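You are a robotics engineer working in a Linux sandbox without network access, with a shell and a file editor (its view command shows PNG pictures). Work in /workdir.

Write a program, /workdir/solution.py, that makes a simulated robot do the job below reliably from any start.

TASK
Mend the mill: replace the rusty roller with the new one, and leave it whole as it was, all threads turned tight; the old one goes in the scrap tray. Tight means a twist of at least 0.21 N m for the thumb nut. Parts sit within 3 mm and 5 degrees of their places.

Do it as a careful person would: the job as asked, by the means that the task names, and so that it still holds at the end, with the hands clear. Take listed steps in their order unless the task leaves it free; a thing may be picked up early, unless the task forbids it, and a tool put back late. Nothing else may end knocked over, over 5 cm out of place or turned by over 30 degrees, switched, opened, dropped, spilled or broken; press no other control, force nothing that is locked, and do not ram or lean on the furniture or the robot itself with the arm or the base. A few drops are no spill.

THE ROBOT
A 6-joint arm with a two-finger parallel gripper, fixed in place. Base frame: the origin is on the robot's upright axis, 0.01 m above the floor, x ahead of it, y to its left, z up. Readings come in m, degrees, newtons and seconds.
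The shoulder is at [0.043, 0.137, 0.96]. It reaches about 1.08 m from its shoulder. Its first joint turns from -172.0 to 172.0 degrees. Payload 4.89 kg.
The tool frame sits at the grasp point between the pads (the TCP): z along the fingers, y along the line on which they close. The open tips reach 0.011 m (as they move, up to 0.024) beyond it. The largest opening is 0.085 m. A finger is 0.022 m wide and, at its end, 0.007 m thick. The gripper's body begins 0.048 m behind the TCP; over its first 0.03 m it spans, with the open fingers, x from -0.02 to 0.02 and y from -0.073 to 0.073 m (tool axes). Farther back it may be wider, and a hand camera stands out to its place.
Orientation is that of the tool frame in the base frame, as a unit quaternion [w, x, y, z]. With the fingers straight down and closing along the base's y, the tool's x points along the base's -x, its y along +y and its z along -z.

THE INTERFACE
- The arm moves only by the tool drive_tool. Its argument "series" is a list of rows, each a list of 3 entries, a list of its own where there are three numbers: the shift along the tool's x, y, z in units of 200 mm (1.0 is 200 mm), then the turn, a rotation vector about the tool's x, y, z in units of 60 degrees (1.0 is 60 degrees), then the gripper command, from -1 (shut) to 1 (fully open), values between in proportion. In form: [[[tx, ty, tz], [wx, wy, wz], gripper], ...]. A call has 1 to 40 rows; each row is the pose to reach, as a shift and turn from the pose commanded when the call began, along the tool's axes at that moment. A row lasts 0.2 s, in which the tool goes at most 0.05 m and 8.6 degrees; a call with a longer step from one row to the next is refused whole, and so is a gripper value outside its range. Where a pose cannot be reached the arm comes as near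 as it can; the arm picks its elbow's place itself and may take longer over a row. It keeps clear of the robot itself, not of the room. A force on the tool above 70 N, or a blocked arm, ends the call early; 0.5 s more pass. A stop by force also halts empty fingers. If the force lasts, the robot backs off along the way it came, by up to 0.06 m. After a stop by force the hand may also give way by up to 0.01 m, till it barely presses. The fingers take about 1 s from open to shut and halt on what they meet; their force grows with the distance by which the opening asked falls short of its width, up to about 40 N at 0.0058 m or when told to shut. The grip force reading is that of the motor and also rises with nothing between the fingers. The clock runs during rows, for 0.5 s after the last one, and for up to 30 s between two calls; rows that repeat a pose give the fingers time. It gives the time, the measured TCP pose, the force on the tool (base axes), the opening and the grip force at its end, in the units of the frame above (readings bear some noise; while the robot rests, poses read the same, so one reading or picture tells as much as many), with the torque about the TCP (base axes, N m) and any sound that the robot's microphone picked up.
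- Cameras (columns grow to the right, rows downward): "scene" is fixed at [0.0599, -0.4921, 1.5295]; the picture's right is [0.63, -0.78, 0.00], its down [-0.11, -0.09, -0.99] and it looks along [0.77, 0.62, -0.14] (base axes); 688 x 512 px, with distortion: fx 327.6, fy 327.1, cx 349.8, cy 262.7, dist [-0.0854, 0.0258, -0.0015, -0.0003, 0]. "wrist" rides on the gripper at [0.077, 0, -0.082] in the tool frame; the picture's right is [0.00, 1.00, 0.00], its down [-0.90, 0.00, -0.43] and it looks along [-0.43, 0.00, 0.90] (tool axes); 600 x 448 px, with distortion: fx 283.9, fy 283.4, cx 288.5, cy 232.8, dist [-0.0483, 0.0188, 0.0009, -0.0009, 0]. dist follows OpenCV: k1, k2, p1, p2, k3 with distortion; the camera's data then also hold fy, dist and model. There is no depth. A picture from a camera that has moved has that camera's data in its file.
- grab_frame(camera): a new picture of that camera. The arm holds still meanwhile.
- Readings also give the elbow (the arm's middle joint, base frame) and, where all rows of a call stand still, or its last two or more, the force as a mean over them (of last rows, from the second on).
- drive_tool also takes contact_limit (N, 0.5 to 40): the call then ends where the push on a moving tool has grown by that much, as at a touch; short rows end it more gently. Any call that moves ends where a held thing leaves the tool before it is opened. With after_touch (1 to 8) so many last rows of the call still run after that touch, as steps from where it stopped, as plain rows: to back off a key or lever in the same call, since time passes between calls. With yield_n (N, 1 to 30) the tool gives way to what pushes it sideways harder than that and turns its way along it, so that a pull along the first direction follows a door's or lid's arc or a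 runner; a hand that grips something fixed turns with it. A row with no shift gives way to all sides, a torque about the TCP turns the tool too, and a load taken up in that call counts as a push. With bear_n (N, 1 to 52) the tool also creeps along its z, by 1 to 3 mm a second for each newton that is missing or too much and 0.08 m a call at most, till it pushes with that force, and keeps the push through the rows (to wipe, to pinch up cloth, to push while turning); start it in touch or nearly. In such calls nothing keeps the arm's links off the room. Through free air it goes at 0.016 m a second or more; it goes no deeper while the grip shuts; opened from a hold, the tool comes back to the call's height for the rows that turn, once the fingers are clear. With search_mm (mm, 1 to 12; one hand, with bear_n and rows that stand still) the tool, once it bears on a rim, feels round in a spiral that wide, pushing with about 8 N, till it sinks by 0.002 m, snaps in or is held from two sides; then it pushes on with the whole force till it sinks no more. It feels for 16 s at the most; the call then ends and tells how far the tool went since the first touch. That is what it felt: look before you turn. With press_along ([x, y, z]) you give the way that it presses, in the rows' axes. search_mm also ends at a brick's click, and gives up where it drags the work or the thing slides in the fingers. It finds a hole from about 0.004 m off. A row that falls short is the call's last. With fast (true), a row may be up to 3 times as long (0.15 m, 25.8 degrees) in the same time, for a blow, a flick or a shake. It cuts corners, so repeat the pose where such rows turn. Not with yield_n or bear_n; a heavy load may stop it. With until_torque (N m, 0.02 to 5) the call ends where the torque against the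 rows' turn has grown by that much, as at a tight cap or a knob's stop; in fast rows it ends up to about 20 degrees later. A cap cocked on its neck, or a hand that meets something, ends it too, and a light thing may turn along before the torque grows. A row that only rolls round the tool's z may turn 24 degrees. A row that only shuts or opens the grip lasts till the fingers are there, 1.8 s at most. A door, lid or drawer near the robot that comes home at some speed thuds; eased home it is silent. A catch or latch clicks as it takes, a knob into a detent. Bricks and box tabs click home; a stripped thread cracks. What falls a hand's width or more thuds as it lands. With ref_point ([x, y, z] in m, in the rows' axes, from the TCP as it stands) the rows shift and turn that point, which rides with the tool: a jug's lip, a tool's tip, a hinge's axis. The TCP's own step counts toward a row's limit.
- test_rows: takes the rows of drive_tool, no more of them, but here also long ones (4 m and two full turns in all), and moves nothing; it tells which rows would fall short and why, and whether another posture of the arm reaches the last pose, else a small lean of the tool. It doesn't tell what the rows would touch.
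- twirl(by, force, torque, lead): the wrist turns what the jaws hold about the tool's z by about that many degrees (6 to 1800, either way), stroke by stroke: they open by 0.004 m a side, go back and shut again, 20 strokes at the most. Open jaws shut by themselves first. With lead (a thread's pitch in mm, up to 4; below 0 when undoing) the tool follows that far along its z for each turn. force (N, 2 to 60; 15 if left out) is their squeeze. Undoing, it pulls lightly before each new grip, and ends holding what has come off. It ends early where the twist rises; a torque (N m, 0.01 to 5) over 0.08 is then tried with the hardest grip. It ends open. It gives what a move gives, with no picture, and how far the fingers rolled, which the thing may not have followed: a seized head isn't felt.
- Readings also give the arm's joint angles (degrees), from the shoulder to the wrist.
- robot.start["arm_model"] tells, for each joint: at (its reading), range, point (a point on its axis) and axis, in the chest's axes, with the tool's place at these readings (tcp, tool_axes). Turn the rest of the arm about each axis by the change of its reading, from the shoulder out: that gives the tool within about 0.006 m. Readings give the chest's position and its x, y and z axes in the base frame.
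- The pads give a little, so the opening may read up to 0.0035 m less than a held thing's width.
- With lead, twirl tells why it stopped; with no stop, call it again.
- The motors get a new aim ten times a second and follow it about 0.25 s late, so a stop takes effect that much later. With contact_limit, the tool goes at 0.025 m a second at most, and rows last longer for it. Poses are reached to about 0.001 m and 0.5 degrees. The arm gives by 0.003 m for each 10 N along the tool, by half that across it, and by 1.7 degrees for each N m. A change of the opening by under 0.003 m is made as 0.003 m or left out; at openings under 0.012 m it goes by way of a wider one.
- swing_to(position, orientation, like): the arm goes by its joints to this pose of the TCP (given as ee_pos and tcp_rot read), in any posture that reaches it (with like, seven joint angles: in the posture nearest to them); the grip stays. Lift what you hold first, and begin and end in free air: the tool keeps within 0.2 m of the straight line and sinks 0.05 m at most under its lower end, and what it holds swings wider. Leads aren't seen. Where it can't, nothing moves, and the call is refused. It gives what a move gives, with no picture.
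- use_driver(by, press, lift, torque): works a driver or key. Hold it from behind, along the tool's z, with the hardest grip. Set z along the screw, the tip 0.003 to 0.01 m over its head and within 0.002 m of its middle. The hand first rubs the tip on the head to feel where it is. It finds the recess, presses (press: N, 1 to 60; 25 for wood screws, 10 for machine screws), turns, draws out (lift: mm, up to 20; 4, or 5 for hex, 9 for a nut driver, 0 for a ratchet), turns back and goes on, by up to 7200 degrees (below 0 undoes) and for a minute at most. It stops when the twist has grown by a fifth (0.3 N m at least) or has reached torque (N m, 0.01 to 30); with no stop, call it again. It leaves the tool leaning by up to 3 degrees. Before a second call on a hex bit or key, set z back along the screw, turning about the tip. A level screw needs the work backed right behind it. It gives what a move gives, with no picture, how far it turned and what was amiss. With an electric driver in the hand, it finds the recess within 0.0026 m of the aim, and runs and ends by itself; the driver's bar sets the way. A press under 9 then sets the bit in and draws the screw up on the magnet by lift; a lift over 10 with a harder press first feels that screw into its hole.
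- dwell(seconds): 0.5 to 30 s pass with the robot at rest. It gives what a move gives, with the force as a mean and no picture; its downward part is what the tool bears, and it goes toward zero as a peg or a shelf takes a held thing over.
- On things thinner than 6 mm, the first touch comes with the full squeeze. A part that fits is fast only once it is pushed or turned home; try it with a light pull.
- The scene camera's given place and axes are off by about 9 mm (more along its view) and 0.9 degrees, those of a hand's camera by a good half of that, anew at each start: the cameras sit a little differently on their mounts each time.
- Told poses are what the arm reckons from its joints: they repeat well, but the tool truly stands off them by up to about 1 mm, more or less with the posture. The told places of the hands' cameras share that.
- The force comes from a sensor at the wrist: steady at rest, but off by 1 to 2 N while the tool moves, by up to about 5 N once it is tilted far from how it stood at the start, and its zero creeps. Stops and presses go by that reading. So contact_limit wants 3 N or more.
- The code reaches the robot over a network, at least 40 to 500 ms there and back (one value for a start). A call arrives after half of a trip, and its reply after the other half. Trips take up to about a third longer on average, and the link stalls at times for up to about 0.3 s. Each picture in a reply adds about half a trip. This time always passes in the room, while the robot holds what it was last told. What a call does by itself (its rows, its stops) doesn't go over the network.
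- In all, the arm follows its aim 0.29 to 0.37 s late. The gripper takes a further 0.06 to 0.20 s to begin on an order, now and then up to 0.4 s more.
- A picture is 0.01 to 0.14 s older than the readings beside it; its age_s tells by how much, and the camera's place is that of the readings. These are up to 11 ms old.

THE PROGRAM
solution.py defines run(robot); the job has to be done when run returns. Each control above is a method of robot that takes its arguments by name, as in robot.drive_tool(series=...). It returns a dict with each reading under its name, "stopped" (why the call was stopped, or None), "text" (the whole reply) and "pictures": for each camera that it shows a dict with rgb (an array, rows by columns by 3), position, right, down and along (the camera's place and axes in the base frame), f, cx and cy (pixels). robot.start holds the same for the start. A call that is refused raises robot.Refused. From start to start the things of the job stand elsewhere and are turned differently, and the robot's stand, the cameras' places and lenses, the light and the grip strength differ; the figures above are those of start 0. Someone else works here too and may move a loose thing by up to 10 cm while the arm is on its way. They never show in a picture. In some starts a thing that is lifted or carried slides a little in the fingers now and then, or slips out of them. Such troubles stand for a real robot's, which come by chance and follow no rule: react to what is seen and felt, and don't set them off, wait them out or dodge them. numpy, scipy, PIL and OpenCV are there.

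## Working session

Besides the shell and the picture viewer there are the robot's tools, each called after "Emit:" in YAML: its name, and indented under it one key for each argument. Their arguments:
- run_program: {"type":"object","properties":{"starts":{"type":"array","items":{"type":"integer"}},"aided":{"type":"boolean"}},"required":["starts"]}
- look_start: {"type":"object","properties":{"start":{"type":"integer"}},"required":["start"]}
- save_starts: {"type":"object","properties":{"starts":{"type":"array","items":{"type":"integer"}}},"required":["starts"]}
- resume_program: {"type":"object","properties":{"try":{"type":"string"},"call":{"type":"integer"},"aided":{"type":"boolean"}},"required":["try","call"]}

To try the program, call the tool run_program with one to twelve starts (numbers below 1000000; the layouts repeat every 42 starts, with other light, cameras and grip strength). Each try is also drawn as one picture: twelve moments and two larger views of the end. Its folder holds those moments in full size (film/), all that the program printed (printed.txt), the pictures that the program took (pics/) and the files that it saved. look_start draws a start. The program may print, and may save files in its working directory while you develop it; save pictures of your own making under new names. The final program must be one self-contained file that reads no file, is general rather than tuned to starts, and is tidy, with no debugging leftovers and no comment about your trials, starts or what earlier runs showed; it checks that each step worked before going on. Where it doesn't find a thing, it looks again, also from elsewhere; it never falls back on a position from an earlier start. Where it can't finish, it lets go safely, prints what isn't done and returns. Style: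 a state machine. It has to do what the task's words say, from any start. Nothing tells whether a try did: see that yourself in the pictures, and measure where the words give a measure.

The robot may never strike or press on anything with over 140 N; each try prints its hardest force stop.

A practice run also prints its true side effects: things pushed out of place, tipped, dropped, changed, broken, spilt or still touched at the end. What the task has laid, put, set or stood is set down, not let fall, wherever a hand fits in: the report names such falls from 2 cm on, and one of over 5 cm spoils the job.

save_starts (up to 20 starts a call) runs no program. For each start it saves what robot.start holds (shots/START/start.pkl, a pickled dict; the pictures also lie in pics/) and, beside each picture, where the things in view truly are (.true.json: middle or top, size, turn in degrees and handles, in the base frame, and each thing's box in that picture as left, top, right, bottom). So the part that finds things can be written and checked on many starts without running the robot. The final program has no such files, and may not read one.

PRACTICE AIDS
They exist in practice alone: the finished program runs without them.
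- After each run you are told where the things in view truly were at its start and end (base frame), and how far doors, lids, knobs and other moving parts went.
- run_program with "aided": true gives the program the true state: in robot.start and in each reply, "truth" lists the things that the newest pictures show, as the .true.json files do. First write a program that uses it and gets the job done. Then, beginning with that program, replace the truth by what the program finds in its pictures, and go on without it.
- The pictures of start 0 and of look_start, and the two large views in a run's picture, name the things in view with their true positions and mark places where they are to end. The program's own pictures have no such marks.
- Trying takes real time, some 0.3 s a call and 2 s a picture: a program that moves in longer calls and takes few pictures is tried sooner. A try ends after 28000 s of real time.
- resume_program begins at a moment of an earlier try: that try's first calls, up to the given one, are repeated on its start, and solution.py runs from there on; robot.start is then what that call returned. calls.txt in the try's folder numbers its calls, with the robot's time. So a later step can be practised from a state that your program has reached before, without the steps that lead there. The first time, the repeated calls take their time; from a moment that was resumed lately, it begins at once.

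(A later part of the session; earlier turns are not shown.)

```bash
cd /workdir && cat src/g_job.py
```

```text
# ---------------------------------------------------------------- the job

TORQUE = 0.3
SURVEY = [(0, 10, 150, 90, 0), (70, -40, 150, 165, 15), (-200, -30, 160, 90, 0), (-70, -40, 150, 15, 15),
          (150, -30, 160, 90, 0), (330, 20, 160, 125, 0), (60, -120, 150, 80, 25)]      # x, y, z, heading, pitch
LYING = 85.5                        # a roller's tilt when it lies on its gear and its body
ENTRY = {CRANK: 22, BRIDGE: 44, NUT: 9}     # how far a part is lifted till it comes free
THREAD = 7.5                        # how far over its seat a nut's thread begins


class Job(Worker):
    """The steps of the repair.  Each checks its own result and may be run again after a trouble."""

    def find_mill(self):
        arm = self.arm
        outward = bearing(arm.pose.p)
        home = rot(Z * outward) @ vec(np.clip(norm(arm.pose.p[:2]), 640, 700), 0, np.clip(arm.pose.p[2], 1130, 1180))
        arm.go(arm.aim.at_height(max(home[2], arm.aim.p[2])).shifted((home - arm.aim.p) * (0.3, 0.3, 0)))
        arm.go(Pose(home, arm.aim.R))
        doubtful = []
        for turn in (0, -50, 50, -100, 100):
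            arm.go(Pose(home, down(outward + turn, 15)))
            merit, guess = spot_mill([self.see()])
            if merit < 0.85:
                doubtful.append((merit, guess))
            elif self.survey(guess):
                return
        if not any(self.survey(guess) for merit, guess in sorted(doubtful, key=lambda d: -d[0]) if merit > 0.4):
            raise Trouble('the mill is not to be seen')

    def survey(self, guess):
        """Views what may be the mill from all sides; true if it is, and the bench is then laid out."""
        arm, views = self.arm, []
        for side in (-9, 9):
            place = rot(Z * (bearing(guess.p) + side)) @ vec(np.clip(norm(guess.p[:2]) - 130, 500, 720), 0, 1110)
            arm.go(self.within_reach(Pose(place, down(bearing(guess.p) - 2 * side, 8))))
            views.append(self.see())
        merit, mill = spot_mill(views)
        mill = max((mill, mill.spun(180)), key=lambda pose: pose.R[:, 1] @ pose.p)
        if merit < 0.5 or calibrate(views, mill, self.mount, 30)[2] < 0.5:
            return False
        for x, y, z, heading, pitch in SURVEY:
            arm.go(self.within_reach(mill @ Pose([x, y, z], down(heading, pitch))))
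            views.append(self.see())
        mill, mount, agreement = calibrate(views, mill, self.mount, 30)
        if agreement < 0.55:
            arm.go(self.within_reach(arm.aim.at_height(1130)))
            return False
        self.mount, self.bench, self.views = mount, Bench(mill), views
        self.gains = self.bench.colour_gains(views)
        for view in views:
            view.sort_colours(self.gains)
        self.bench.chart(views, 160)
        return True

    def gauge_mill(self):
        """Feels the bridge's height, and fits mill and camera again with close views."""
        arm, mill = self.arm, self.bench.mill
        touch = mill @ Pose([-58, 12, 6 + tip_reach(0)], down(0))
        self.travel(touch.raised(45))
        views = self.views + [self.see()]
        arm.jaws(0)
        arm.go(touch.raised(20), 8, within=0.5)
        hanging = arm.weigh()
        touched = arm.feel(touch.raised(-8), limit=3.5, step=1.2)
        arm.ease(hanging + 2)
        error = arm.pose.p[2] - touch.p[2]
        arm.go(touch.raised(45), 8)
        arm.jaws(85)
        if not touched or abs(error) > 6:
            raise Trouble('the bridge is not felt where it is seen')
        self.travel(self.within_reach(mill @ Pose([88, 0, 75], down(180))))
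        views.append(self.see())
        mill, self.mount, _ = calibrate(views, mill.raised(error), self.mount, 0.01)
        self.bench, self.views = Bench(mill), views
        self.bench.chart(views, 160)

    def find_things(self):
        bench, views = self.bench, self.views
        elsewhere = [bench.mill([x, y, TABLE]) for x, y in ((350, 0), (100, 130), (100, -130), (-200, -80), (-200, 130))]
        for name in ('tray', 'stand', 'new roller'):
            pose, merit = bench.find(name, views)
            for place in elsewhere:
                if merit > FOUND:
                    break
                views = views + [self.inspect(place, views, 320)]
                pose, merit = bench.find(name, views)
            if merit > 0.7 * FOUND:
                bench.poses[name] = pose
            elif name != 'stand':
                raise Trouble('the %s is not to be seen' % name)
        bench.chart(views, 45)
        self.views = []

    # -- crank, nuts and bridge

    def set_upright(self, name):
        """A part that lies so that it can't be gripped from above is stood on the free table."""
        for _ in range(4):
            if self.choose(name, self.bench.poses[name], plain_grips) or self.bench.mounted(name):
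                break
            self.reach_for(name, slanted_grips)
            self.take(name)
            self.lift(25)
            self.park()
            self.search(name)

    def pick(self, name):
        """Takes up a part, off the mill or from where it lies."""
        self.set_upright(name)
        self.reach_for(name, plain_grips)
        mounted = self.bench.mounted(name)
        if mounted and name in STUDS:
            if 'come off' not in self.arm.twirl(-1):
                self.arm.jaws(self.grip.opening)
                raise Trouble('the %s does not come off' % name)
            self.bench.poses[name] = self.arm.pose @ self.grip.pose.inv()
        self.take(name)
        self.lift(ENTRY[SHAPES[name]] + 7 if mounted else 20)
        if mounted:
            self.pass_behind()

    def pass_behind(self):
        """The crank leaves and nears the mill by its back, so that a fall would end far from the table's edge."""
        pose = self.bench.seat('crank').raised(ENTRY[CRANK] + 9).shifted(self.bench.mill.R @ Y * 95)
        tool = self.within_reach(self.tool_for(pose))
        if self.held == 'crank' and self.route_to(tool):
            self.travel(tool)

    def take_off(self, name):
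        """Gets a part off the mill and upright onto the table."""
        bench, pose = self.bench, self.bench.poses[name]
        in_reach = self.choose(name, pose, plain_grips) or self.choose(name, pose, slanted_grips)
        if name in bench.lost or bench.height_of(name) < 40 and not in_reach:
            return      # it has fallen, and has to wait till the mill is open
        self.set_upright(name)
        if bench.height_of(name) > 6:
            self.pick(name)
            self.park()

    def take_off_bridge(self):
        if 'bridge' in self.bench.lost:
            self.search('bridge')
        self.take_off('bridge')

    def gather(self):
        """With the mill open, looks again for what is lost and fetches out what has fallen in."""
        for name in ('bridge', 'crank', *STUDS):
            if name in self.bench.lost:
                self.search(name)
            self.take_off(name)

    def put_aside(self):
        name = self.held
        if 'roller' in name:
            self.stand_down(lambda hold: [spot.spun(a) for spot in self.standing_places(name) for a in range(0, 360, 20)])
        else:
            self.park()

    def fit_nut(self, name):
        arm, bench = self.arm, self.bench
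        self.pick(name)
        start = bench.seat(name).raised(THREAD)
        ahead = bearing(start.p) - bearing(-self.tool_for(start).R[:, 0])
        start = self.carry(lambda hold: [start.spun(ahead + side) for side in (0, 45, -45, 90, -90)], 12)
        arm.ease(self.insert(start, ENTRY[NUT], slack=4) + 2)
        bench.poses[name], self.held = start, None
        arm.jaws(self.grip.opening)
        arm.go(start @ self.grip.pose, 4, within=0.5)
        tight = 'rose to the torque' in arm.twirl(1, torque=TORQUE)
        arm.jaws(self.grip.opening)
        arm.go(arm.pose.raised(45), 8)
        if not (self.sits(name) and tight):
            raise Trouble('the %s does not go tight on the bridge' % name)

    def put_on(self, name, **search):
        self.pick(name)
        self.pass_behind()
        seat, entry = self.bench.seat(name), ENTRY[SHAPES[name]]
        seat = self.carry(lambda hold: [Pose(seat.p).spun(seat.yaw)], entry + 5)
        self.let_go(self.insert(seat, entry, **search))
        if not self.sits(name):
            raise Trouble('the %s does not sit in its place' % name)

    def sits(self, name, views=None):
        """Looks whether a part is in its place on the mill."""
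        bench, shape, roller = self.bench, SHAPES[name], 'roller' in name
        seat, mark = bench.seat(name), Z * 100 if roller else shape.middle
        views = views or self.two_views(name, seat(mark), nearest=160)
        pose = fit(views, shape, seat, [3, 3, 3, 3, 3, 5], bench.things(name))[0]
        error = seat.inv() @ pose
        off = error(mark) - mark
        turned = abs(error.yaw) > (4.5 if shape in (CRANK, BRIDGE, DRIVE_ROLLER) else 180)
        if (bench.merit(name, views, pose) > 0.75 * FOUND and not turned and error.tilt < 4.5
                and norm(off[:2]) < 2.5 and abs(off[2]) < (5 if roller else 2.5)):
            bench.poses[name] = seat
            bench.seated.add(name)
            return True
        bench.seated.discard(name)
        return False

    def seat_bushes(self):
        """The bushes only stick in the bridge, and a knock can push them up: the finger tips press them home."""
        arm, mill, opening = self.arm, self.bench.mill, 14
        for at in AXLES:
            tools = [mill @ Pose([*at, 16 + tip_reach(opening)], down(heading)) for heading in (105, 15, -75, -165)]
            tool = max(tools, key=lambda pose: self.room(pose.raised(35), opening))
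            self.travel(tool.raised(35))
            arm.jaws(opening)
            arm.go(tool.raised(28), 8, within=0.4)
            hanging = arm.weigh()
            arm.feel(tool.raised(-3), limit=4)
            if arm.pose.p[2] - tool.p[2] < 15:
                arm.press(22)
                arm.ease(hanging + 3)
            rise = arm.pose.p[2] - tool.p[2]
            arm.go(tool.raised(45), 8)
            if rise > 2:
                raise Trouble('a bush does not go home')

    # -- the rollers

    def aside(self, name):
        """The level direction in which a roller comes clear of the other two."""
        x = self.bench.mill.inv()(self.bench.seat(name).p)[0]
        return self.bench.mill.R @ (Y if name == 'drive roller' else unit([x, -44, 0]))

    def standing_places(self, name):
        """Upright poses for a roller: in the stand if that is free, else on the table."""
        bench = self.bench
        spots = [Pose(bench.poses['stand'](Z * 7))] if 'stand' in bench.poses else []
        spots = [spot for spot in spots if bench.clearance([(SHAPES[name], spot)], (name, 'stand')) > 8]
        return spots + self.table_places(name)[:1]

    def stand_down(self, places):
        """Stands the held roller on its lower pin."""
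        pose = self.carry(places, 18)
        if pose.p[2] > self.bench.floor + 4:
            self.let_go(self.insert(pose, 13, pace=2.8, slack=5))
        else:
            self.set_down(pose)

    def tray_places(self, hold):
        """Poses of the rusty roller lying on the tray's floor, with the hand above it."""
        tray, places = self.bench.poses['tray'], []
        for slant, along in ((0, 0), (0, 18), (0, -18), (15, 0), (-15, 0), (15, 18), (-15, 18), (15, -18), (-15, -18)):
            for way in (90, -90):
                turn = rot(Z * (tray.yaw + way + slant)) @ rot(Y * LYING) @ rot(-Z * bearing(hold.inv().axis))
                places.append(resting(RUSTY_ROLLER, turn, tray([0, along, 4])))
        return places

    def mill_places(self, name):
        """A roller's poses in its socket with the teeth in mesh, as a function of the hold."""
        seat = self.bench.seat(name)
        return lambda hold: [seat.spun(angle) for angle in np.arange(0, 360, 90 if name == 'drive roller' else TOOTH)]

    def spots_for(self, name, grips, places):
        """The standing places from which the roller can be taken on with one of the grips, at all turns."""
        spots = [spot for spot in self.standing_places(name) if self.choose(name, spot, grips, places)]
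        return [spot.spun(angle) for spot in spots for angle in range(0, 360, 20)]

    def pick_roller(self, name, places=None):
        """Takes a standing roller by its journal; from its socket it is led out round the drive roller's gear."""
        arm = self.arm
        self.reach_for(name, journal_grips, places)
        mounted = self.bench.mounted(name)
        self.take(name)
        self.lift(19 if mounted else 25)
        if mounted:
            arm.go(arm.aim.shifted(6 * self.aside(name) + 2 * Z), 3)
            arm.go(arm.aim.raised(14), 5)
            arm.go(arm.aim.shifted(20 * self.aside(name)), 5)

    def clear_tray(self):
        """A new roller that lies in or against the tray is stood up elsewhere."""
        poses = self.bench.poses
        if 'new roller' in self.bench.loose() and gap(NEW_ROLLER, poses['new roller'], TRAY, poses['tray']) < 8:
            self.stand_up('new roller')

    def draw_rusty_roller(self):
        """Stands the rusty roller where it can be taken by its body."""
        name, pose = 'rusty roller', self.bench.poses['rusty roller']
        if pose.tilt < 20 and (self.bench.height_of(name) > 11 or not self.choose(name, pose, body_grips, self.tray_places)):
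            self.pick_roller(name)
            self.stand_down(lambda hold: self.spots_for(name, body_grips, self.tray_places))

    def scrap_rusty_roller(self):
        name = 'rusty roller'
        if self.scrapped():
            return
        self.clear_tray()
        self.draw_rusty_roller()
        self.reach_for(name, body_grips, self.tray_places)
        self.take(name)
        self.lift(25)
        self.set_down(self.carry(self.tray_places, 30))
        if not self.scrapped():
            raise Trouble('the rusty roller does not lie in the tray')

    def scrapped(self):
        corners = self.locate('tray').inv()(self.locate('rusty roller')(RUSTY_ROLLER.corners))
        return bool((abs(corners) < TRAY.high + 40 * Z).all())

    def stand_up(self, name):
        """Takes a roller by its body and stands it where its journal is free for the fingers."""
        spots = self.spots_for(name, journal_grips, self.mill_places(name))
        self.reach_for(name, body_grips, lambda hold: spots)
        self.take(name)
        self.lift(25)
        self.stand_down(lambda hold: self.spots_for(name, journal_grips, self.mill_places(name)))

    def fit_roller(self, name):
        arm, places, aside = self.arm, self.mill_places(name), self.aside(name)
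        pose = self.locate(name)
        if pose.tilt > 20 or not self.choose(name, pose, journal_grips, places):
            self.stand_up(name)
        self.pick_roller(name, places)
        seat = self.best_place(name, self.hold, self.grip.opening, places(self.hold))[1]
        self.carry(lambda hold: [seat.shifted(26 * aside + 20 * Z)], 13)
        arm.go(self.tool_for(seat.shifted(5 * aside).raised(33)), 5)
        arm.go(self.tool_for(seat.shifted(5 * aside).raised(19)), 5)
        self.let_go(self.insert(seat, 16, pace=1.5, twist=5, slack=4))
        if not self.sits(name):
            raise Trouble('the %s does not stand in its socket' % name)

    def check_rollers(self, *names):
        """Puts back any of these rollers that has been knocked out of its place."""
        views = self.two_views(None, self.bench.mill(-25 * Z))
        for name in [name for name in names if not self.sits(name, views)]:
            if not self.sits(name):
                self.fit_roller(name)

    def fit_new_roller(self):
        self.check_rollers('drive roller', 'sound roller')
        if not (self.bench.mounted('new roller') and self.sits('new roller')):
            self.fit_roller('new roller')

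    def fit_bridge(self):
        if self.bench.height_of('bridge') < 40:
            self.check_rollers('drive roller', 'sound roller', 'new roller')
        self.put_on('bridge', pace=1.0)

    # -- ending

    def recover(self, trouble):
        """Leaves the hand empty and in free air, with every part accounted for."""
        if self.bench is None:
            self.arm.aim = self.arm.pose
            self.arm.feel(self.within_reach(self.arm.pose.at_height(1130)), limit=20, step=5)
        elif isinstance(trouble, Slipped):
            self.find_fallen()
        else:
            self.get_clear()
            if self.held:
                self.check_hold()
                self.put_aside()

    def put_down_here(self):
        """The last resort for a held part: straight down till it touches."""
        if self.held:
            self.arm.feel(self.arm.pose.raised(self.bench.floor - self.lowest(self.arm.pose) - 10))
            self.release()

    def withdraw(self):
        self.travel(self.within_reach(self.bench.mill @ Pose(OPEN_AIR, down(90))))


# Each state: what is done in it, and the state that follows.
STATES = {
    'find the mill': (Job.find_mill, 'gauge the mill'),
    'gauge the mill': (Job.gauge_mill, 'find the loose things'),
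    'find the loose things': (Job.find_things, 'take off the crank'),
    'take off the crank': (lambda job: job.take_off('crank'), 'undo the left nut'),
    'undo the left nut': (lambda job: job.take_off('left nut'), 'undo the right nut'),
    'undo the right nut': (lambda job: job.take_off('right nut'), 'take off the bridge'),
    'take off the bridge': (Job.take_off_bridge, 'clear the tray'),
    'clear the tray': (Job.clear_tray, 'draw the rusty roller'),
    'draw the rusty roller': (Job.draw_rusty_roller, 'scrap the rusty roller'),
    'scrap the rusty roller': (Job.scrap_rusty_roller, 'gather the parts'),
    'gather the parts': (Job.gather, 'fit the new roller'),
    'fit the new roller': (Job.fit_new_roller, 'put on the bridge'),
    'put on the bridge': (Job.fit_bridge, 'tighten the left nut'),
    'tighten the left nut': (lambda job: job.fit_nut('left nut'), 'tighten the right nut'),
    'tighten the right nut': (lambda job: job.fit_nut('right nut'), 'seat the bushes'),
    'seat the bushes': (Job.seat_bushes, 'put on the crank'),
    'put on the crank': (lambda job: job.put_on('crank', twist=4), 'check the tray'),
    'check the tray': (Job.scrap_rusty_roller, 'withdraw'),
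    'withdraw': (Job.withdraw, None),
}
TRIES = 4


def give_up(job, state, trouble):
    """Lets go safely and tells what is left."""
    steps = (lambda: job.recover(trouble), job.put_down_here, job.withdraw)
    for step in steps if job.bench else steps[:1]:
        try:
            step()
        except (Trouble, job.arm.robot.Refused) as further:
            print('While letting go:', further)
    left = []
    while state:
        left.append(state)
        state = STATES[state][1]
    print('Not done:', '; '.join(left))


def run(robot):
    job, state, troubles = Job(robot), 'find the mill', []
    while state and len(troubles) < TRIES:
        step, following = STATES[state]
        try:
            if troubles:
                job.recover(troubles[-1])
            step(job)
            state, troubles = following, []
        except (Trouble, robot.Refused) as trouble:
            print('Trouble in "%s": %s' % (state, trouble))
            troubles.append(trouble)
    if state:
        give_up(job, state, troubles[-1])
```

```bash
cd /workdir && cat src/e_bench.py src/c_shapes.py
```

```text
# ---------------------------------------------------------------- what stands where

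CELL = 5.0
CHART_X, CHART_Y = (-600, 700), (-450, 450)
CLEAR_LIKENESS = {NEW_ROLLER: 0.45, DRIVE_ROLLER: 0.45, RUSTY_ROLLER: 0.35, TRAY: 0.8, STAND: 1.0,
                  BRIDGE: 1.0, CRANK: 0.72, NUT: 0.7}
FOUND, SURE = 0.6, 0.9              # merits: shares of the likeness of a clear sight


def disc(diameter):
    cells = int(diameter / CELL) // 2 * 2 + 1
    return cv2.getStructuringElement(cv2.MORPH_ELLIPSE, (cells, cells))


def opened(mask, diameter):
    return cv2.morphologyEx(mask.astype(np.uint8), cv2.MORPH_OPEN, disc(diameter)) > 0


def depth_inside(mask):
    return cv2.distanceTransform(mask.astype(np.uint8), cv2.DIST_L2, 5) * CELL


class Bench:
    """The poses of the known things, and a chart of the table top and of the clutter on it."""

    def __init__(self, mill):
        self.mill, self.floor = mill, mill.p[2] + TABLE
        self.poses = {name: mill @ seat for name, seat in SEATS.items()}
        self.seated, self.lost = set(SEATS), set()
        self.grid = ground_grid(mill, CHART_X, CHART_Y, TABLE, CELL)
        self.top = np.ones(self.grid.shape[:2], bool)
        self.clutter = self.inland = np.zeros(self.top.shape, np.float32)

    def things(self, *skip):
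        return [(SHAPES[name], pose) for name, pose in self.poses.items() if name not in skip]

    def seat(self, name):
        return self.mill @ SEATS['rusty roller' if name == 'new roller' else name]

    def loose(self):
        return [name for name in self.poses if name not in self.seated | self.lost]

    def mounted(self, name):
        """True if a part of the mill stands in line with its seat, be it home or not."""
        if name in ('stand', 'tray'):
            return False
        error = self.seat(name).inv() @ self.poses[name]
        return norm(error.p[:2]) < 8 and error.p[2] > -4 and error.tilt < 20

    def height_of(self, name):
        """How far over the table a thing's lowest point is."""
        return self.poses[name](SHAPES[name].corners)[:, 2].min() - self.floor

    def place_of(self, name):
        """The spot on the table under a thing's middle."""
        return vec(*self.poses[name](SHAPES[name].middle)[:2], self.floor)

    def skyline(self):
        """The height that clears every loose thing, wherever someone may have put it."""
        tops = [self.poses[name](SHAPES[name].corners)[:, 2].max() for name in self.loose() if self.height_of(name) < 40]
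        return max(tops, default=self.floor + 140) + 12

    def cells(self, points):
        return (self.mill.inv()(points)[..., :2] - (CHART_X[0], CHART_Y[0])) / CELL

    def from_edge(self, points):
        """How far inside the table's edge the points lie."""
        return sample(self.inland, self.cells(points))

    def colour_gains(self, views):
        """The white balance that gives the table round the mill its colour in neutral light."""
        ring = ground_grid(self.mill, (-280, 280), (-160, 100), TABLE, 15).reshape(-1, 3)
        colours = [sample(view.image, view.project(ring[view.shows(ring, self.things())])) for view in views]
        return TABLE_COLOUR / np.median(np.vstack(colours), 0)

    def votes(self, views, height, *skip):
        """For each cell at this height, how many views see table through it, and how many something unknown."""
        points = self.grid + Z * height
        bare = taken = 0.0
        for view in views:
            behind = view.eye.p + (points - view.eye.p) * (view.eye.p[2] - self.floor) / (view.eye.p[2] - points[0, 0, 2])
            shown = view.shows(behind.reshape(-1, 3), self.things(*skip)).reshape(self.top.shape).astype(np.uint8)
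            if height:
                shown &= sample(np.uint8(self.top), self.cells(behind))
            shown = cv2.erode(shown, disc(25))
            table = sample(view.masks['table'], view.project(points))
            bare, taken = bare + shown * table, taken + shown * (1 - table)
        return bare, taken

    def chart(self, views, least):
        """Charts the table top.  Unknown things at least so wide count as clutter that rises steeply to the back."""
        bare, taken = self.votes(views, 0)
        _, labels, stats, _ = cv2.connectedComponentsWithStats(opened(bare > taken, 25).astype(np.uint8))
        table = np.zeros(labels.shape, np.uint8)
        cv2.fillConvexPoly(table, cv2.convexHull(cv2.findNonZero(np.uint8(labels == 1 + stats[1:, 4].argmax()))), 1)
        blocked = opened((taken >= bare) & (self.free_radius(np.ones_like(table)) > 30), least)
        self.top, self.inland = (table > 0) & ~blocked, depth_inside(table)
        behind_edge = np.maximum.accumulate(self.inland > 15)
        rise = np.zeros(blocked.shape, np.float32)
        for row in range(1, len(blocked)):
            rise[row] = (rise[row - 1] + 3 * CELL) * (blocked[row] & behind_edge[row])
        self.clutter = cv2.dilate(np.minimum(rise, 300), disc(35))

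    def free_radius(self, area, *skip):
        """For each cell, the distance to the nearest known thing or to the area's edge."""
        free = area.astype(np.uint8)
        for shape, pose in self.things(*skip):
            cv2.fillConvexPoly(free, cv2.convexHull(np.round(self.cells(pose(shape.corners))).astype(np.int32)), 0)
        return depth_inside(free)

    def strangers(self, views, height, least, *skip):
        """Places on the table over which something unknown and at least so wide shows at this height, the stoutest first."""
        bare, taken = self.votes(views, height, *skip)
        odd = (taken > 2.5 * bare + 0.5 + (height > 50)) & (depth_inside(self.top) > 10)
        stout = cv2.GaussianBlur(depth_inside(odd), (0, 0), 1)
        places = []
        while stout.max() > least / 2 and len(places) < 16:
            row, column = np.unravel_index(stout.argmax(), stout.shape)
            places.append(self.grid[row, column])
            cv2.circle(stout, (int(column), int(row)), int(40 / CELL), 0, -1)
        return places

    def landings(self, name, near):
        """Spots on the table and on other things where a part may lie that has fallen near this place."""
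        spots = [self.poses[other](spot) for other in self.poses if other != name for spot in LEDGES.get(other, ())]
        return ([spot for spot in spots if norm((spot - near)[:2]) < 250]
                + [near + (x, y, 0) for x in (-64, 0, 64) for y in (-64, 0, 64)])

    def rounds(self, near, shoulder):
        """The place itself, then spots in widening circles on the part of the table that is in reach."""
        spots = [near + rot(Z * angle)[:, 0] * radius for radius, step in ((250, 60), (500, 36))
                 for angle in range(0, 360, step)]
        return [near] + [spot for spot in spots
                         if sample(np.uint8(self.top), self.cells(spot)) and norm(spot - shoulder) < 1100]

    def find(self, name, views, hints=()):
        """The best fit of a resting thing, near the hints or else where something unknown shows: pose and merit."""
        shape, covers = SHAPES[name], self.things(name)
        shifts = ground_grid(Pose(), (-32, 33), (-32, 33), 0, 4).reshape(-1, 3)
        best, places = (None, 0.0), {}
        for turn, yaws, play in RESTS[shape]:
            height = 98 if 'roller' in name and turn[2, 2] > 0.9 else 10
            if height not in places:
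                places[height] = [(place, self.best_views(views, place, covers))
                                  for place in hints or self.strangers(views, height, 6, name)]
            guesses = []
            for (place, near), yaw in product(places[height], yaws):
                pose = resting(shape, rot(Z * yaw) @ turn, place)
                scores = likeness(near[:3], shape, pose, covers, shifts, blur=2.0)
                guesses.append((scores.max(), pose.shifted(shifts[scores.argmax()]), near))
            guesses.sort(key=lambda guess: -guess[0])
            for _, pose, near in [guess for guess in guesses[:40] if self.can_rest(name, guess[1], 8)][:4]:
                best = self.better(best, name, near, pose, play)
            if best[1] > SURE and 'roller' in name:
                break
        if shape is BRIDGE and hints and best[1] < SURE:
            for pose in spot_bridge(views, vec(*np.mean(hints, 0)[:2], self.floor)):
                best = self.better(best, name, views, pose, 8.0)
        return best

    def better(self, best, name, views, guess, play):
        """The better of the best pose and merit so far and those that the guess leads to."""
        pose = self.settle(name, views, self.settle(name, views, guess, play), play)
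        merit = self.merit(name, views, pose)
        return (pose, merit) if merit > best[1] + 0.01 * play and self.can_rest(name, pose, max(5, play)) else best

    def can_rest(self, name, pose, slack):
        """True if a thing at this pose doesn't float, cut into another or stand where its twin does."""
        shape = SHAPES[name]
        room = self.clearance([(shape, pose)], (name,), clutter=False)
        twins = [place(shape.middle) for other, place in self.things(name) if other is shape]
        return (room > -slack and min(room, pose(shape.corners)[:, 2].min() - self.floor) < slack
                and all(norm(twin - pose(shape.middle)) > 12 for twin in twins))

    def merit(self, name, views, pose):
        return float(likeness(views, SHAPES[name], pose, self.things(name), blur=1.0)[0]) / CLEAR_LIKENESS[SHAPES[name]]

    def settle(self, name, views, pose, play):
        """Fits a resting thing; a lying roller is tried at several turns of its teeth."""
        shape = SHAPES[name]
        if abs(wrap(pose.tilt, 180)) < 4:
            pose = pose.turned(rotvec(aligning(pose.axis, Z * pose.axis[2])), pose(shape.middle))
        height = pose(shape.corners)[:, 2].min() - self.floor
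        if height < 3:
            pose = pose.raised(-height)
        rolls = 'roller' in name and pose.tilt > 20
        fits = [fit(views, shape, pose.spun(spin), [5, 5, play / 2 + (height > 3) / 2, play, play, 8], self.things(name))
                for spin in ((0, 10, -10) if rolls else (0,))]
        return max(fits, key=lambda found: found[1])[0]

    @staticmethod
    def best_views(views, place, covers):
        probes = place + vec(*[(x, y, z) for x in (-30, 0, 30) for y in (-30, 0, 30) for z in (10, 60)])
        return sorted(views, key=lambda view: norm(view.eye.p - place) - 600 * view.shows(probes, covers).mean())[:4]

    def parking(self, name, turns, shoulder):
        """Poses for putting a part aside, the best first: on free table top, far from its edge, near the seat."""
        shape, free = SHAPES[name], self.free_radius(self.top, name)
        spots, options = self.grid[::4, ::4].reshape(-1, 3), []
        handy = (0.25 * np.minimum(self.from_edge(spots), 280)
                 - 0.4 * np.maximum(np.linalg.norm((spots - shoulder)[:, :2], axis=1) - 830, 0)
                 - 0.3 * np.linalg.norm((spots - self.seat(name).p)[:, :2], axis=1))
        for rank, turn in enumerate(turns):
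            pose = resting(shape, turn, np.zeros(3))
            margin = sample(free, self.cells(spots[:, None] + pose(np.vstack([shape.cloud[::9], shape.corners[::3]]))))
            merit = np.minimum(margin.min(1), 50) + handy - 0.5 * rank
            options += [(merit[k], pose.shifted(spots[k])) for k in np.flatnonzero(margin.min(1) > 20)]
        poses = [pose for _, pose in sorted(options, key=lambda option: -option[0])]
        return poses[:100] + poses[100:3000:11]

    def distance(self, points, skip, cap):
        """The least distance from the points to the table, the clutter and the known things."""
        least = (points[:, 2] - self.floor - sample(self.clutter, self.cells(points))).min()
        return min([least] + [shape.distance(pose.inv()(points), cap).min() for shape, pose in self.things(*skip)])

    def clearance(self, bodies, skip=(), cap=30.0, clutter=True):
        """The least distance from the bodies to the clutter and to the known things, up to the cap."""
        least = cap
        for shape, pose in bodies:
            cloud = pose(shape.cloud)
            heights = sample(self.clutter, self.cells(cloud))
            if clutter and heights.any():
                least = min(least, (cloud[:, 2] - self.floor - heights)[heights > 0].min())
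            for other, place in self.things(*skip):
                if norm(pose(shape.middle) - place(other.middle)) < shape.radius + other.radius + cap:
                    least = min(least, gap(shape, pose, other, place, cap))
        return float(least)


def gap(shape, pose, other, place, cap=30.0):
    """The distance between two shapes, up to the cap."""
    between = place.inv() @ pose
    least = other.distance(between(shape.cloud), cap).min()
    return least if least >= cap else min(least, shape.distance(between.inv()(other.cloud), cap).min())


# ---------------------------------------------------------------- models of the things

class Piece:
    """A convex prism, with samples along its edges and over its faces."""

    def __init__(self, outline, low, high, colour, smooth=False, place=Pose(), taper=1.0):
        outline = np.array(outline, float)
        count = len(outline)
        foot = place(np.c_[outline, np.full(count, low)])
        head = place(np.c_[outline * taper, np.full(count, high)])
        sides = unit(np.cross(np.roll(foot, -1, 0) - foot, head - foot))
        self.colour = colour
        self.corners = np.vstack([foot, head])
        self.normals = np.vstack([sides, -place.axis, place.axis])
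        self.offsets = (self.normals * np.vstack([foot, foot[0], head[0]])).sum(1)
        edges, skin = [], []
        for i in range(count):
            j = (i + 1) % count
            for a, b, other, soft in ((foot[i], foot[j], -place.axis, 0), (head[i], head[j], place.axis, 0),
                                      (foot[i], head[i], sides[i - 1], smooth)):
                edges += [np.r_[p, unit(b - a), sides[i], other, soft] for p in self.spread(a, b, 2.5)]
            for a, b in zip(self.spread(foot[i], foot[j], 7.0), self.spread(head[i], head[j], 7.0 * taper)):
                skin += [np.r_[p, sides[i]] for p in self.spread(a, b, 7.0)]
        low_corner, high_corner = outline.min(0), outline.max(0)
        for z, normal in ((low, -place.axis), (high, place.axis)):
            grid = place([(x, y, z) for x in self.spread(low_corner[0], high_corner[0], 5.0)
                          for y in self.spread(low_corner[1], high_corner[1], 5.0)])
            skin += [np.r_[p, normal] for p in grid if (self.normals @ p - self.offsets).max() < 0.01]
        self.edges, self.skin = np.array(edges), np.array(skin)

    @staticmethod
    def spread(a, b, spacing):
        count = max(1, int(round(norm(b - a) / spacing)))
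        return [a + (b - a) * (k + 0.5) / count for k in range(count)]


def box(xs, ys, zs, colour, place=Pose()):
    return Piece([(xs[0], ys[0]), (xs[1], ys[0]), (xs[1], ys[1]), (xs[0], ys[1])], *zs, colour, place=place)


def rod(diameter, low, high, colour, at=(0, 0), taper=1.0):
    count = 24 if diameter > 20 else 16
    angles = np.arange(count) * 2 * np.pi / count
    outline = np.c_[np.cos(angles), np.sin(angles)] * diameter / (1 + np.cos(np.pi / count))
    return Piece(outline, low, high, colour, True, Pose([*at, 0]), taper)


def hole(diameter, z, at=(0, 0)):
    """Edge samples round the mouth of a bore in a top face."""
    spokes = [rot(Z * a)[:, 0] for a in np.arange(0, 360, 15)]
    return np.array([np.r_[vec(*at, z) + s * diameter / 2, np.cross(Z, s), Z, Z, 0] for s in spokes])


class Shape:
    """A rigid thing made of convex pieces."""

    def __init__(self, pieces, holes=()):
        self.pieces = pieces
        self.normals = np.vstack([p.normals for p in pieces]).astype(np.float32)
        self.offsets = np.concatenate([p.offsets for p in pieces]).astype(np.float32)
        self.firsts = np.cumsum([0] + [len(p.offsets) for p in pieces[:-1]])
        self.corners = np.vstack([p.corners for p in pieces])
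        self.low, self.high = self.corners.min(0), self.corners.max(0)
        self.middle = (self.low + self.high) / 2
        self.radius = np.linalg.norm(self.corners - self.middle, axis=1).max()
        edges = np.vstack([p.edges for p in pieces] + list(holes))
        self.edges = edges[self.distance(edges[:, :3]) > -0.2]
        skin = np.vstack([p.skin for p in pieces])
        outside = self.distance(skin[:, :3] + 0.3 * skin[:, 3:]) > 0
        self.skin = skin[outside]
        self.colours = np.concatenate([[p.colour] * len(p.skin) for p in pieces])[outside]
        cloud = np.vstack([self.corners, self.edges[:, :3], self.skin[:, :3]])
        self.cloud = cloud[np.unique(np.round(cloud / 6), axis=0, return_index=True)[1]]

    def distance(self, points, cap=40.0):
        """A lower bound of each point's distance from the shape; negative inside."""
        result = np.full(len(points), cap)
        near = (np.maximum(self.low - points, points - self.high).max(1) < cap)
        if near.any():
            heights = points[near].astype(np.float32) @ self.normals.T - self.offsets
            result[near] = np.minimum(np.maximum.reduceat(heights, self.firsts, 1).min(1), cap)
        return result

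    def hides(self, eye, points):
        """Which points the shape covers as seen from the eye."""
        hidden = np.zeros(len(points), bool)
        near = np.linalg.norm(np.cross(unit(points - eye), self.middle - eye), axis=1) < self.radius
        if near.any():
            heights = points[near].astype(np.float32) @ self.normals.T - (self.offsets - np.float32(0.25))
            rates = (eye - points[near]).astype(np.float32) @ self.normals.T
            cuts = -heights / np.where(rates == 0, np.float32(1e-6), rates)
            enter = np.maximum.reduceat(np.where(rates < 0, cuts, 0), self.firsts, 1)
            leave = np.minimum.reduceat(np.where(rates >= 0, cuts, 1), self.firsts, 1)
            hidden[near] = (np.maximum(enter, 0) < np.minimum(leave, 1)).any(1)
        return hidden


BENCH_RANGE = (775.0, 975.0)        # base heights between which the bridge is searched for
TABLE = -135.3                      # heights and places in the mill frame
SOCKET_FOOT = -120.3
DRIVE_AT, SOUND_AT, RUSTY_AT = (0.0, 17.0), (-34.0, -17.0), (34.0, -17.0)
STUDS = {'left nut': (-88.0, 0.0), 'right nut': (88.0, 0.0)}
PITCH = 1.25
TOOTH = 30.0


def roller_shape(colour, flanks, square=False):
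    """A roller along z, from the end of its lower pin."""
    tooth = [(18.5, -2.2), (27.0, -0.6), (27.0, 0.6), (18.5, 2.2)]
    teeth = [Piece(tooth, 88, 101.5, flanks, place=Pose().spun(a)) for a in np.arange(0, 360, TOOTH)]
    end = [box((-4.1, 4.1), (-4.1, 4.1), (136, 157.5), colour)] if square else []
    return Shape([rod(12, 0, 13, colour), rod(40.5, 13, 87, flanks), rod(39, 87, 103, colour),
                  rod(24, 103, 111, colour), rod(12, 111, 136, colour)] + teeth + end)


def frame_walls(x, y, thick, zs, colour):
    return [box((-x, x), (-y, thick - y), zs, colour), box((-x, x), (y - thick, y), zs, colour),
            box((-x, thick - x), (-y, y), zs, colour), box((x - thick, x), (-y, y), zs, colour)]


def tip_reach(opening):
    """How far the finger tips stand beyond the TCP."""
    return float(np.sqrt(57.2 ** 2 - (opening / 2 - 5) ** 2) - 33.1)


HANDS = {}


def hand_shape(opening):
    """The gripper in the tool frame."""
    opening = round(opening)
    if opening not in HANDS:
        half, tip = opening / 2, tip_reach(opening)
        pieces = [box((-20, 20), (-45, 45), (-78, -48), 'dark'), rod(80, -150, -78, 'dark')]
        link = [(12, -50), (45, -70), (half + 31, tip - 78), (half + 22, tip - 40), (half + 3, tip - 40)]
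        finger = [(half, tip - 40), (half + 12, tip - 40), (half + 7.5, tip), (half, tip)]
        for side in (0, 180):
            place = Pose(R=rot(Z * side) @ np.array([Y, Z, X]).T)
            pieces += [Piece(finger, -11, 11, 'dark', place=place),
                       Piece(cv2.convexHull(np.float32(link))[:, 0], -17, 17, 'dark', place=place)]
        HANDS[opening] = Shape(pieces)
    return HANDS[opening]


AXLES = (DRIVE_AT, SOUND_AT, RUSTY_AT)
NEW_ROLLER, DRIVE_ROLLER = roller_shape('steel', 'mirror'), roller_shape('steel', 'mirror', square=True)
RUSTY_ROLLER = roller_shape('brown', 'brown')
FRAME = Shape([box((-110, 110), (-60, 60), (TABLE, -107.5), 'red'), box((-138, 138), (-13, 13), (TABLE, -129), 'red'),
               box((-13, 13), (-84, -60), (-110, -107.5), 'steel')] + frame_walls(110, 60, 4, (-108, -101), 'red')
              + [rod(22, -108, -6, 'red', at) for at in STUDS.values()]
              + [rod(8, -6, 21, 'steel', at) for at in STUDS.values()], [hole(14.7, -107.5, at) for at in AXLES])
BRIDGE = Shape([box((-105, 105), (-29, 29), (-6, 6), 'yellow')] + [rod(25.2, 6, 16, 'brown', at) for at in AXLES],
               [hole(10.5, 6, at) for at in STUDS.values()] + [hole(14.5, 16, at) for at in AXLES])
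NUT = Shape([rod(29.4, -2, 7, 'dark'), rod(18, -7, -2, 'dark')])
CRANK = Shape([box((-12, 12), (-12, 12), (0, 23), 'steel'), box((-12, 89.5), (-12, 12), (23, 29), 'steel'),
               rod(20.8, 29, 68, 'brown', (77, 0), 1.3), rod(27, 68, 78, 'brown', (77, 0), 0.69)])
STAND = Shape([box((-32, 32), (-32, 32), (0, 20), 'brown')], [hole(15.5, 20)])
TRAY = Shape([box((-54, 54), (-99, 99), (0, 4), 'dark')] + frame_walls(54, 99, 4, (0, 30), 'dark'))
CAMERA_BODY = Shape([box((55, 99), (-22, 22), (-115, -72), 'dark')])
CAMERA_AT, CAMERA_ALONG = vec(77, 0, -82), unit([-0.43, 0, 0.9])

SHAPES = {'frame': FRAME, 'bridge': BRIDGE, 'drive roller': DRIVE_ROLLER, 'sound roller': NEW_ROLLER,
          'rusty roller': RUSTY_ROLLER, 'new roller': NEW_ROLLER, 'crank': CRANK, 'left nut': NUT, 'right nut': NUT,
          'stand': STAND, 'tray': TRAY}
SEATS = {'frame': Pose(), 'bridge': Pose(), 'drive roller': Pose([*DRIVE_AT, SOCKET_FOOT]).spun(15),
         'sound roller': Pose([*SOUND_AT, SOCKET_FOOT]), 'rusty roller': Pose([*RUSTY_AT, SOCKET_FOOT]),
         'crank': Pose([*DRIVE_AT, 16.9], rot(Z * -75) @ rot(Y * 2.6)),
         **{name: Pose([*at, 13]) for name, at in STUDS.items()}}

# How each shape may rest: the turn from upright, the yaws to try, and how far it may tilt from there.
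ROUND = range(0, 360, 15)
ROLLER_RESTS = [(rot(Y * 0), (0, 10, 20), 0.0)] + [(rot(Y * tilt), ROUND, 5.0) for tilt in (85.5, 70, 55, 102, 15)]
RESTS = {NEW_ROLLER: ROLLER_RESTS, RUSTY_ROLLER: ROLLER_RESTS, DRIVE_ROLLER: ROLLER_RESTS,
         NUT: [(rot(Y * 0), (0,), 0.0), (rot(Y * 90), ROUND, 2.0), (rot(Y * 180), (0,), 0.0)],
         CRANK: [(rot(turn), ROUND, 1.0) for turn in (Y * 16, X * 90, X * -90, Y * 151)]
         + [(rot(Y * pitch) @ rot(X * side), ROUND, 8.0) for pitch in (20, -20) for side in (90, -90)],
         BRIDGE: [(rot(turn), range(0, 360, 6), 0.0) for turn in (Y * 0, Y * 180, X * 90, X * -90)]
         + [(rot(Y * tilt), ROUND, 0.0) for tilt in (90, -90)],
         STAND: [(rot(Y * 0), range(0, 90, 10), 0.0)], TRAY: [(rot(Y * 0), range(0, 180, 6), 0.0)]}
# Spots on top of other things where a fallen part may come to lie.
LEDGES = {'frame': [(x, y, -107.5) for x in (-81, -27, 27, 81) for y in (-28, 28)],
          'bridge': [(x, 0, 6) for x in (-65, 0, 65)], 'stand': [(0, 0, 20), (0, 0, 7)],
          'tray': [(x, y, 4) for x in (-20, 20) for y in (-60, 0, 60)]}


def resting(shape, turn, place):
    """The pose with the given axes, its middle over the place and its lowest point at the place's height."""
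    middle = turn @ shape.middle
    return Pose(place - vec(middle[0], middle[1], (shape.corners @ turn[2]).min()), turn)
```

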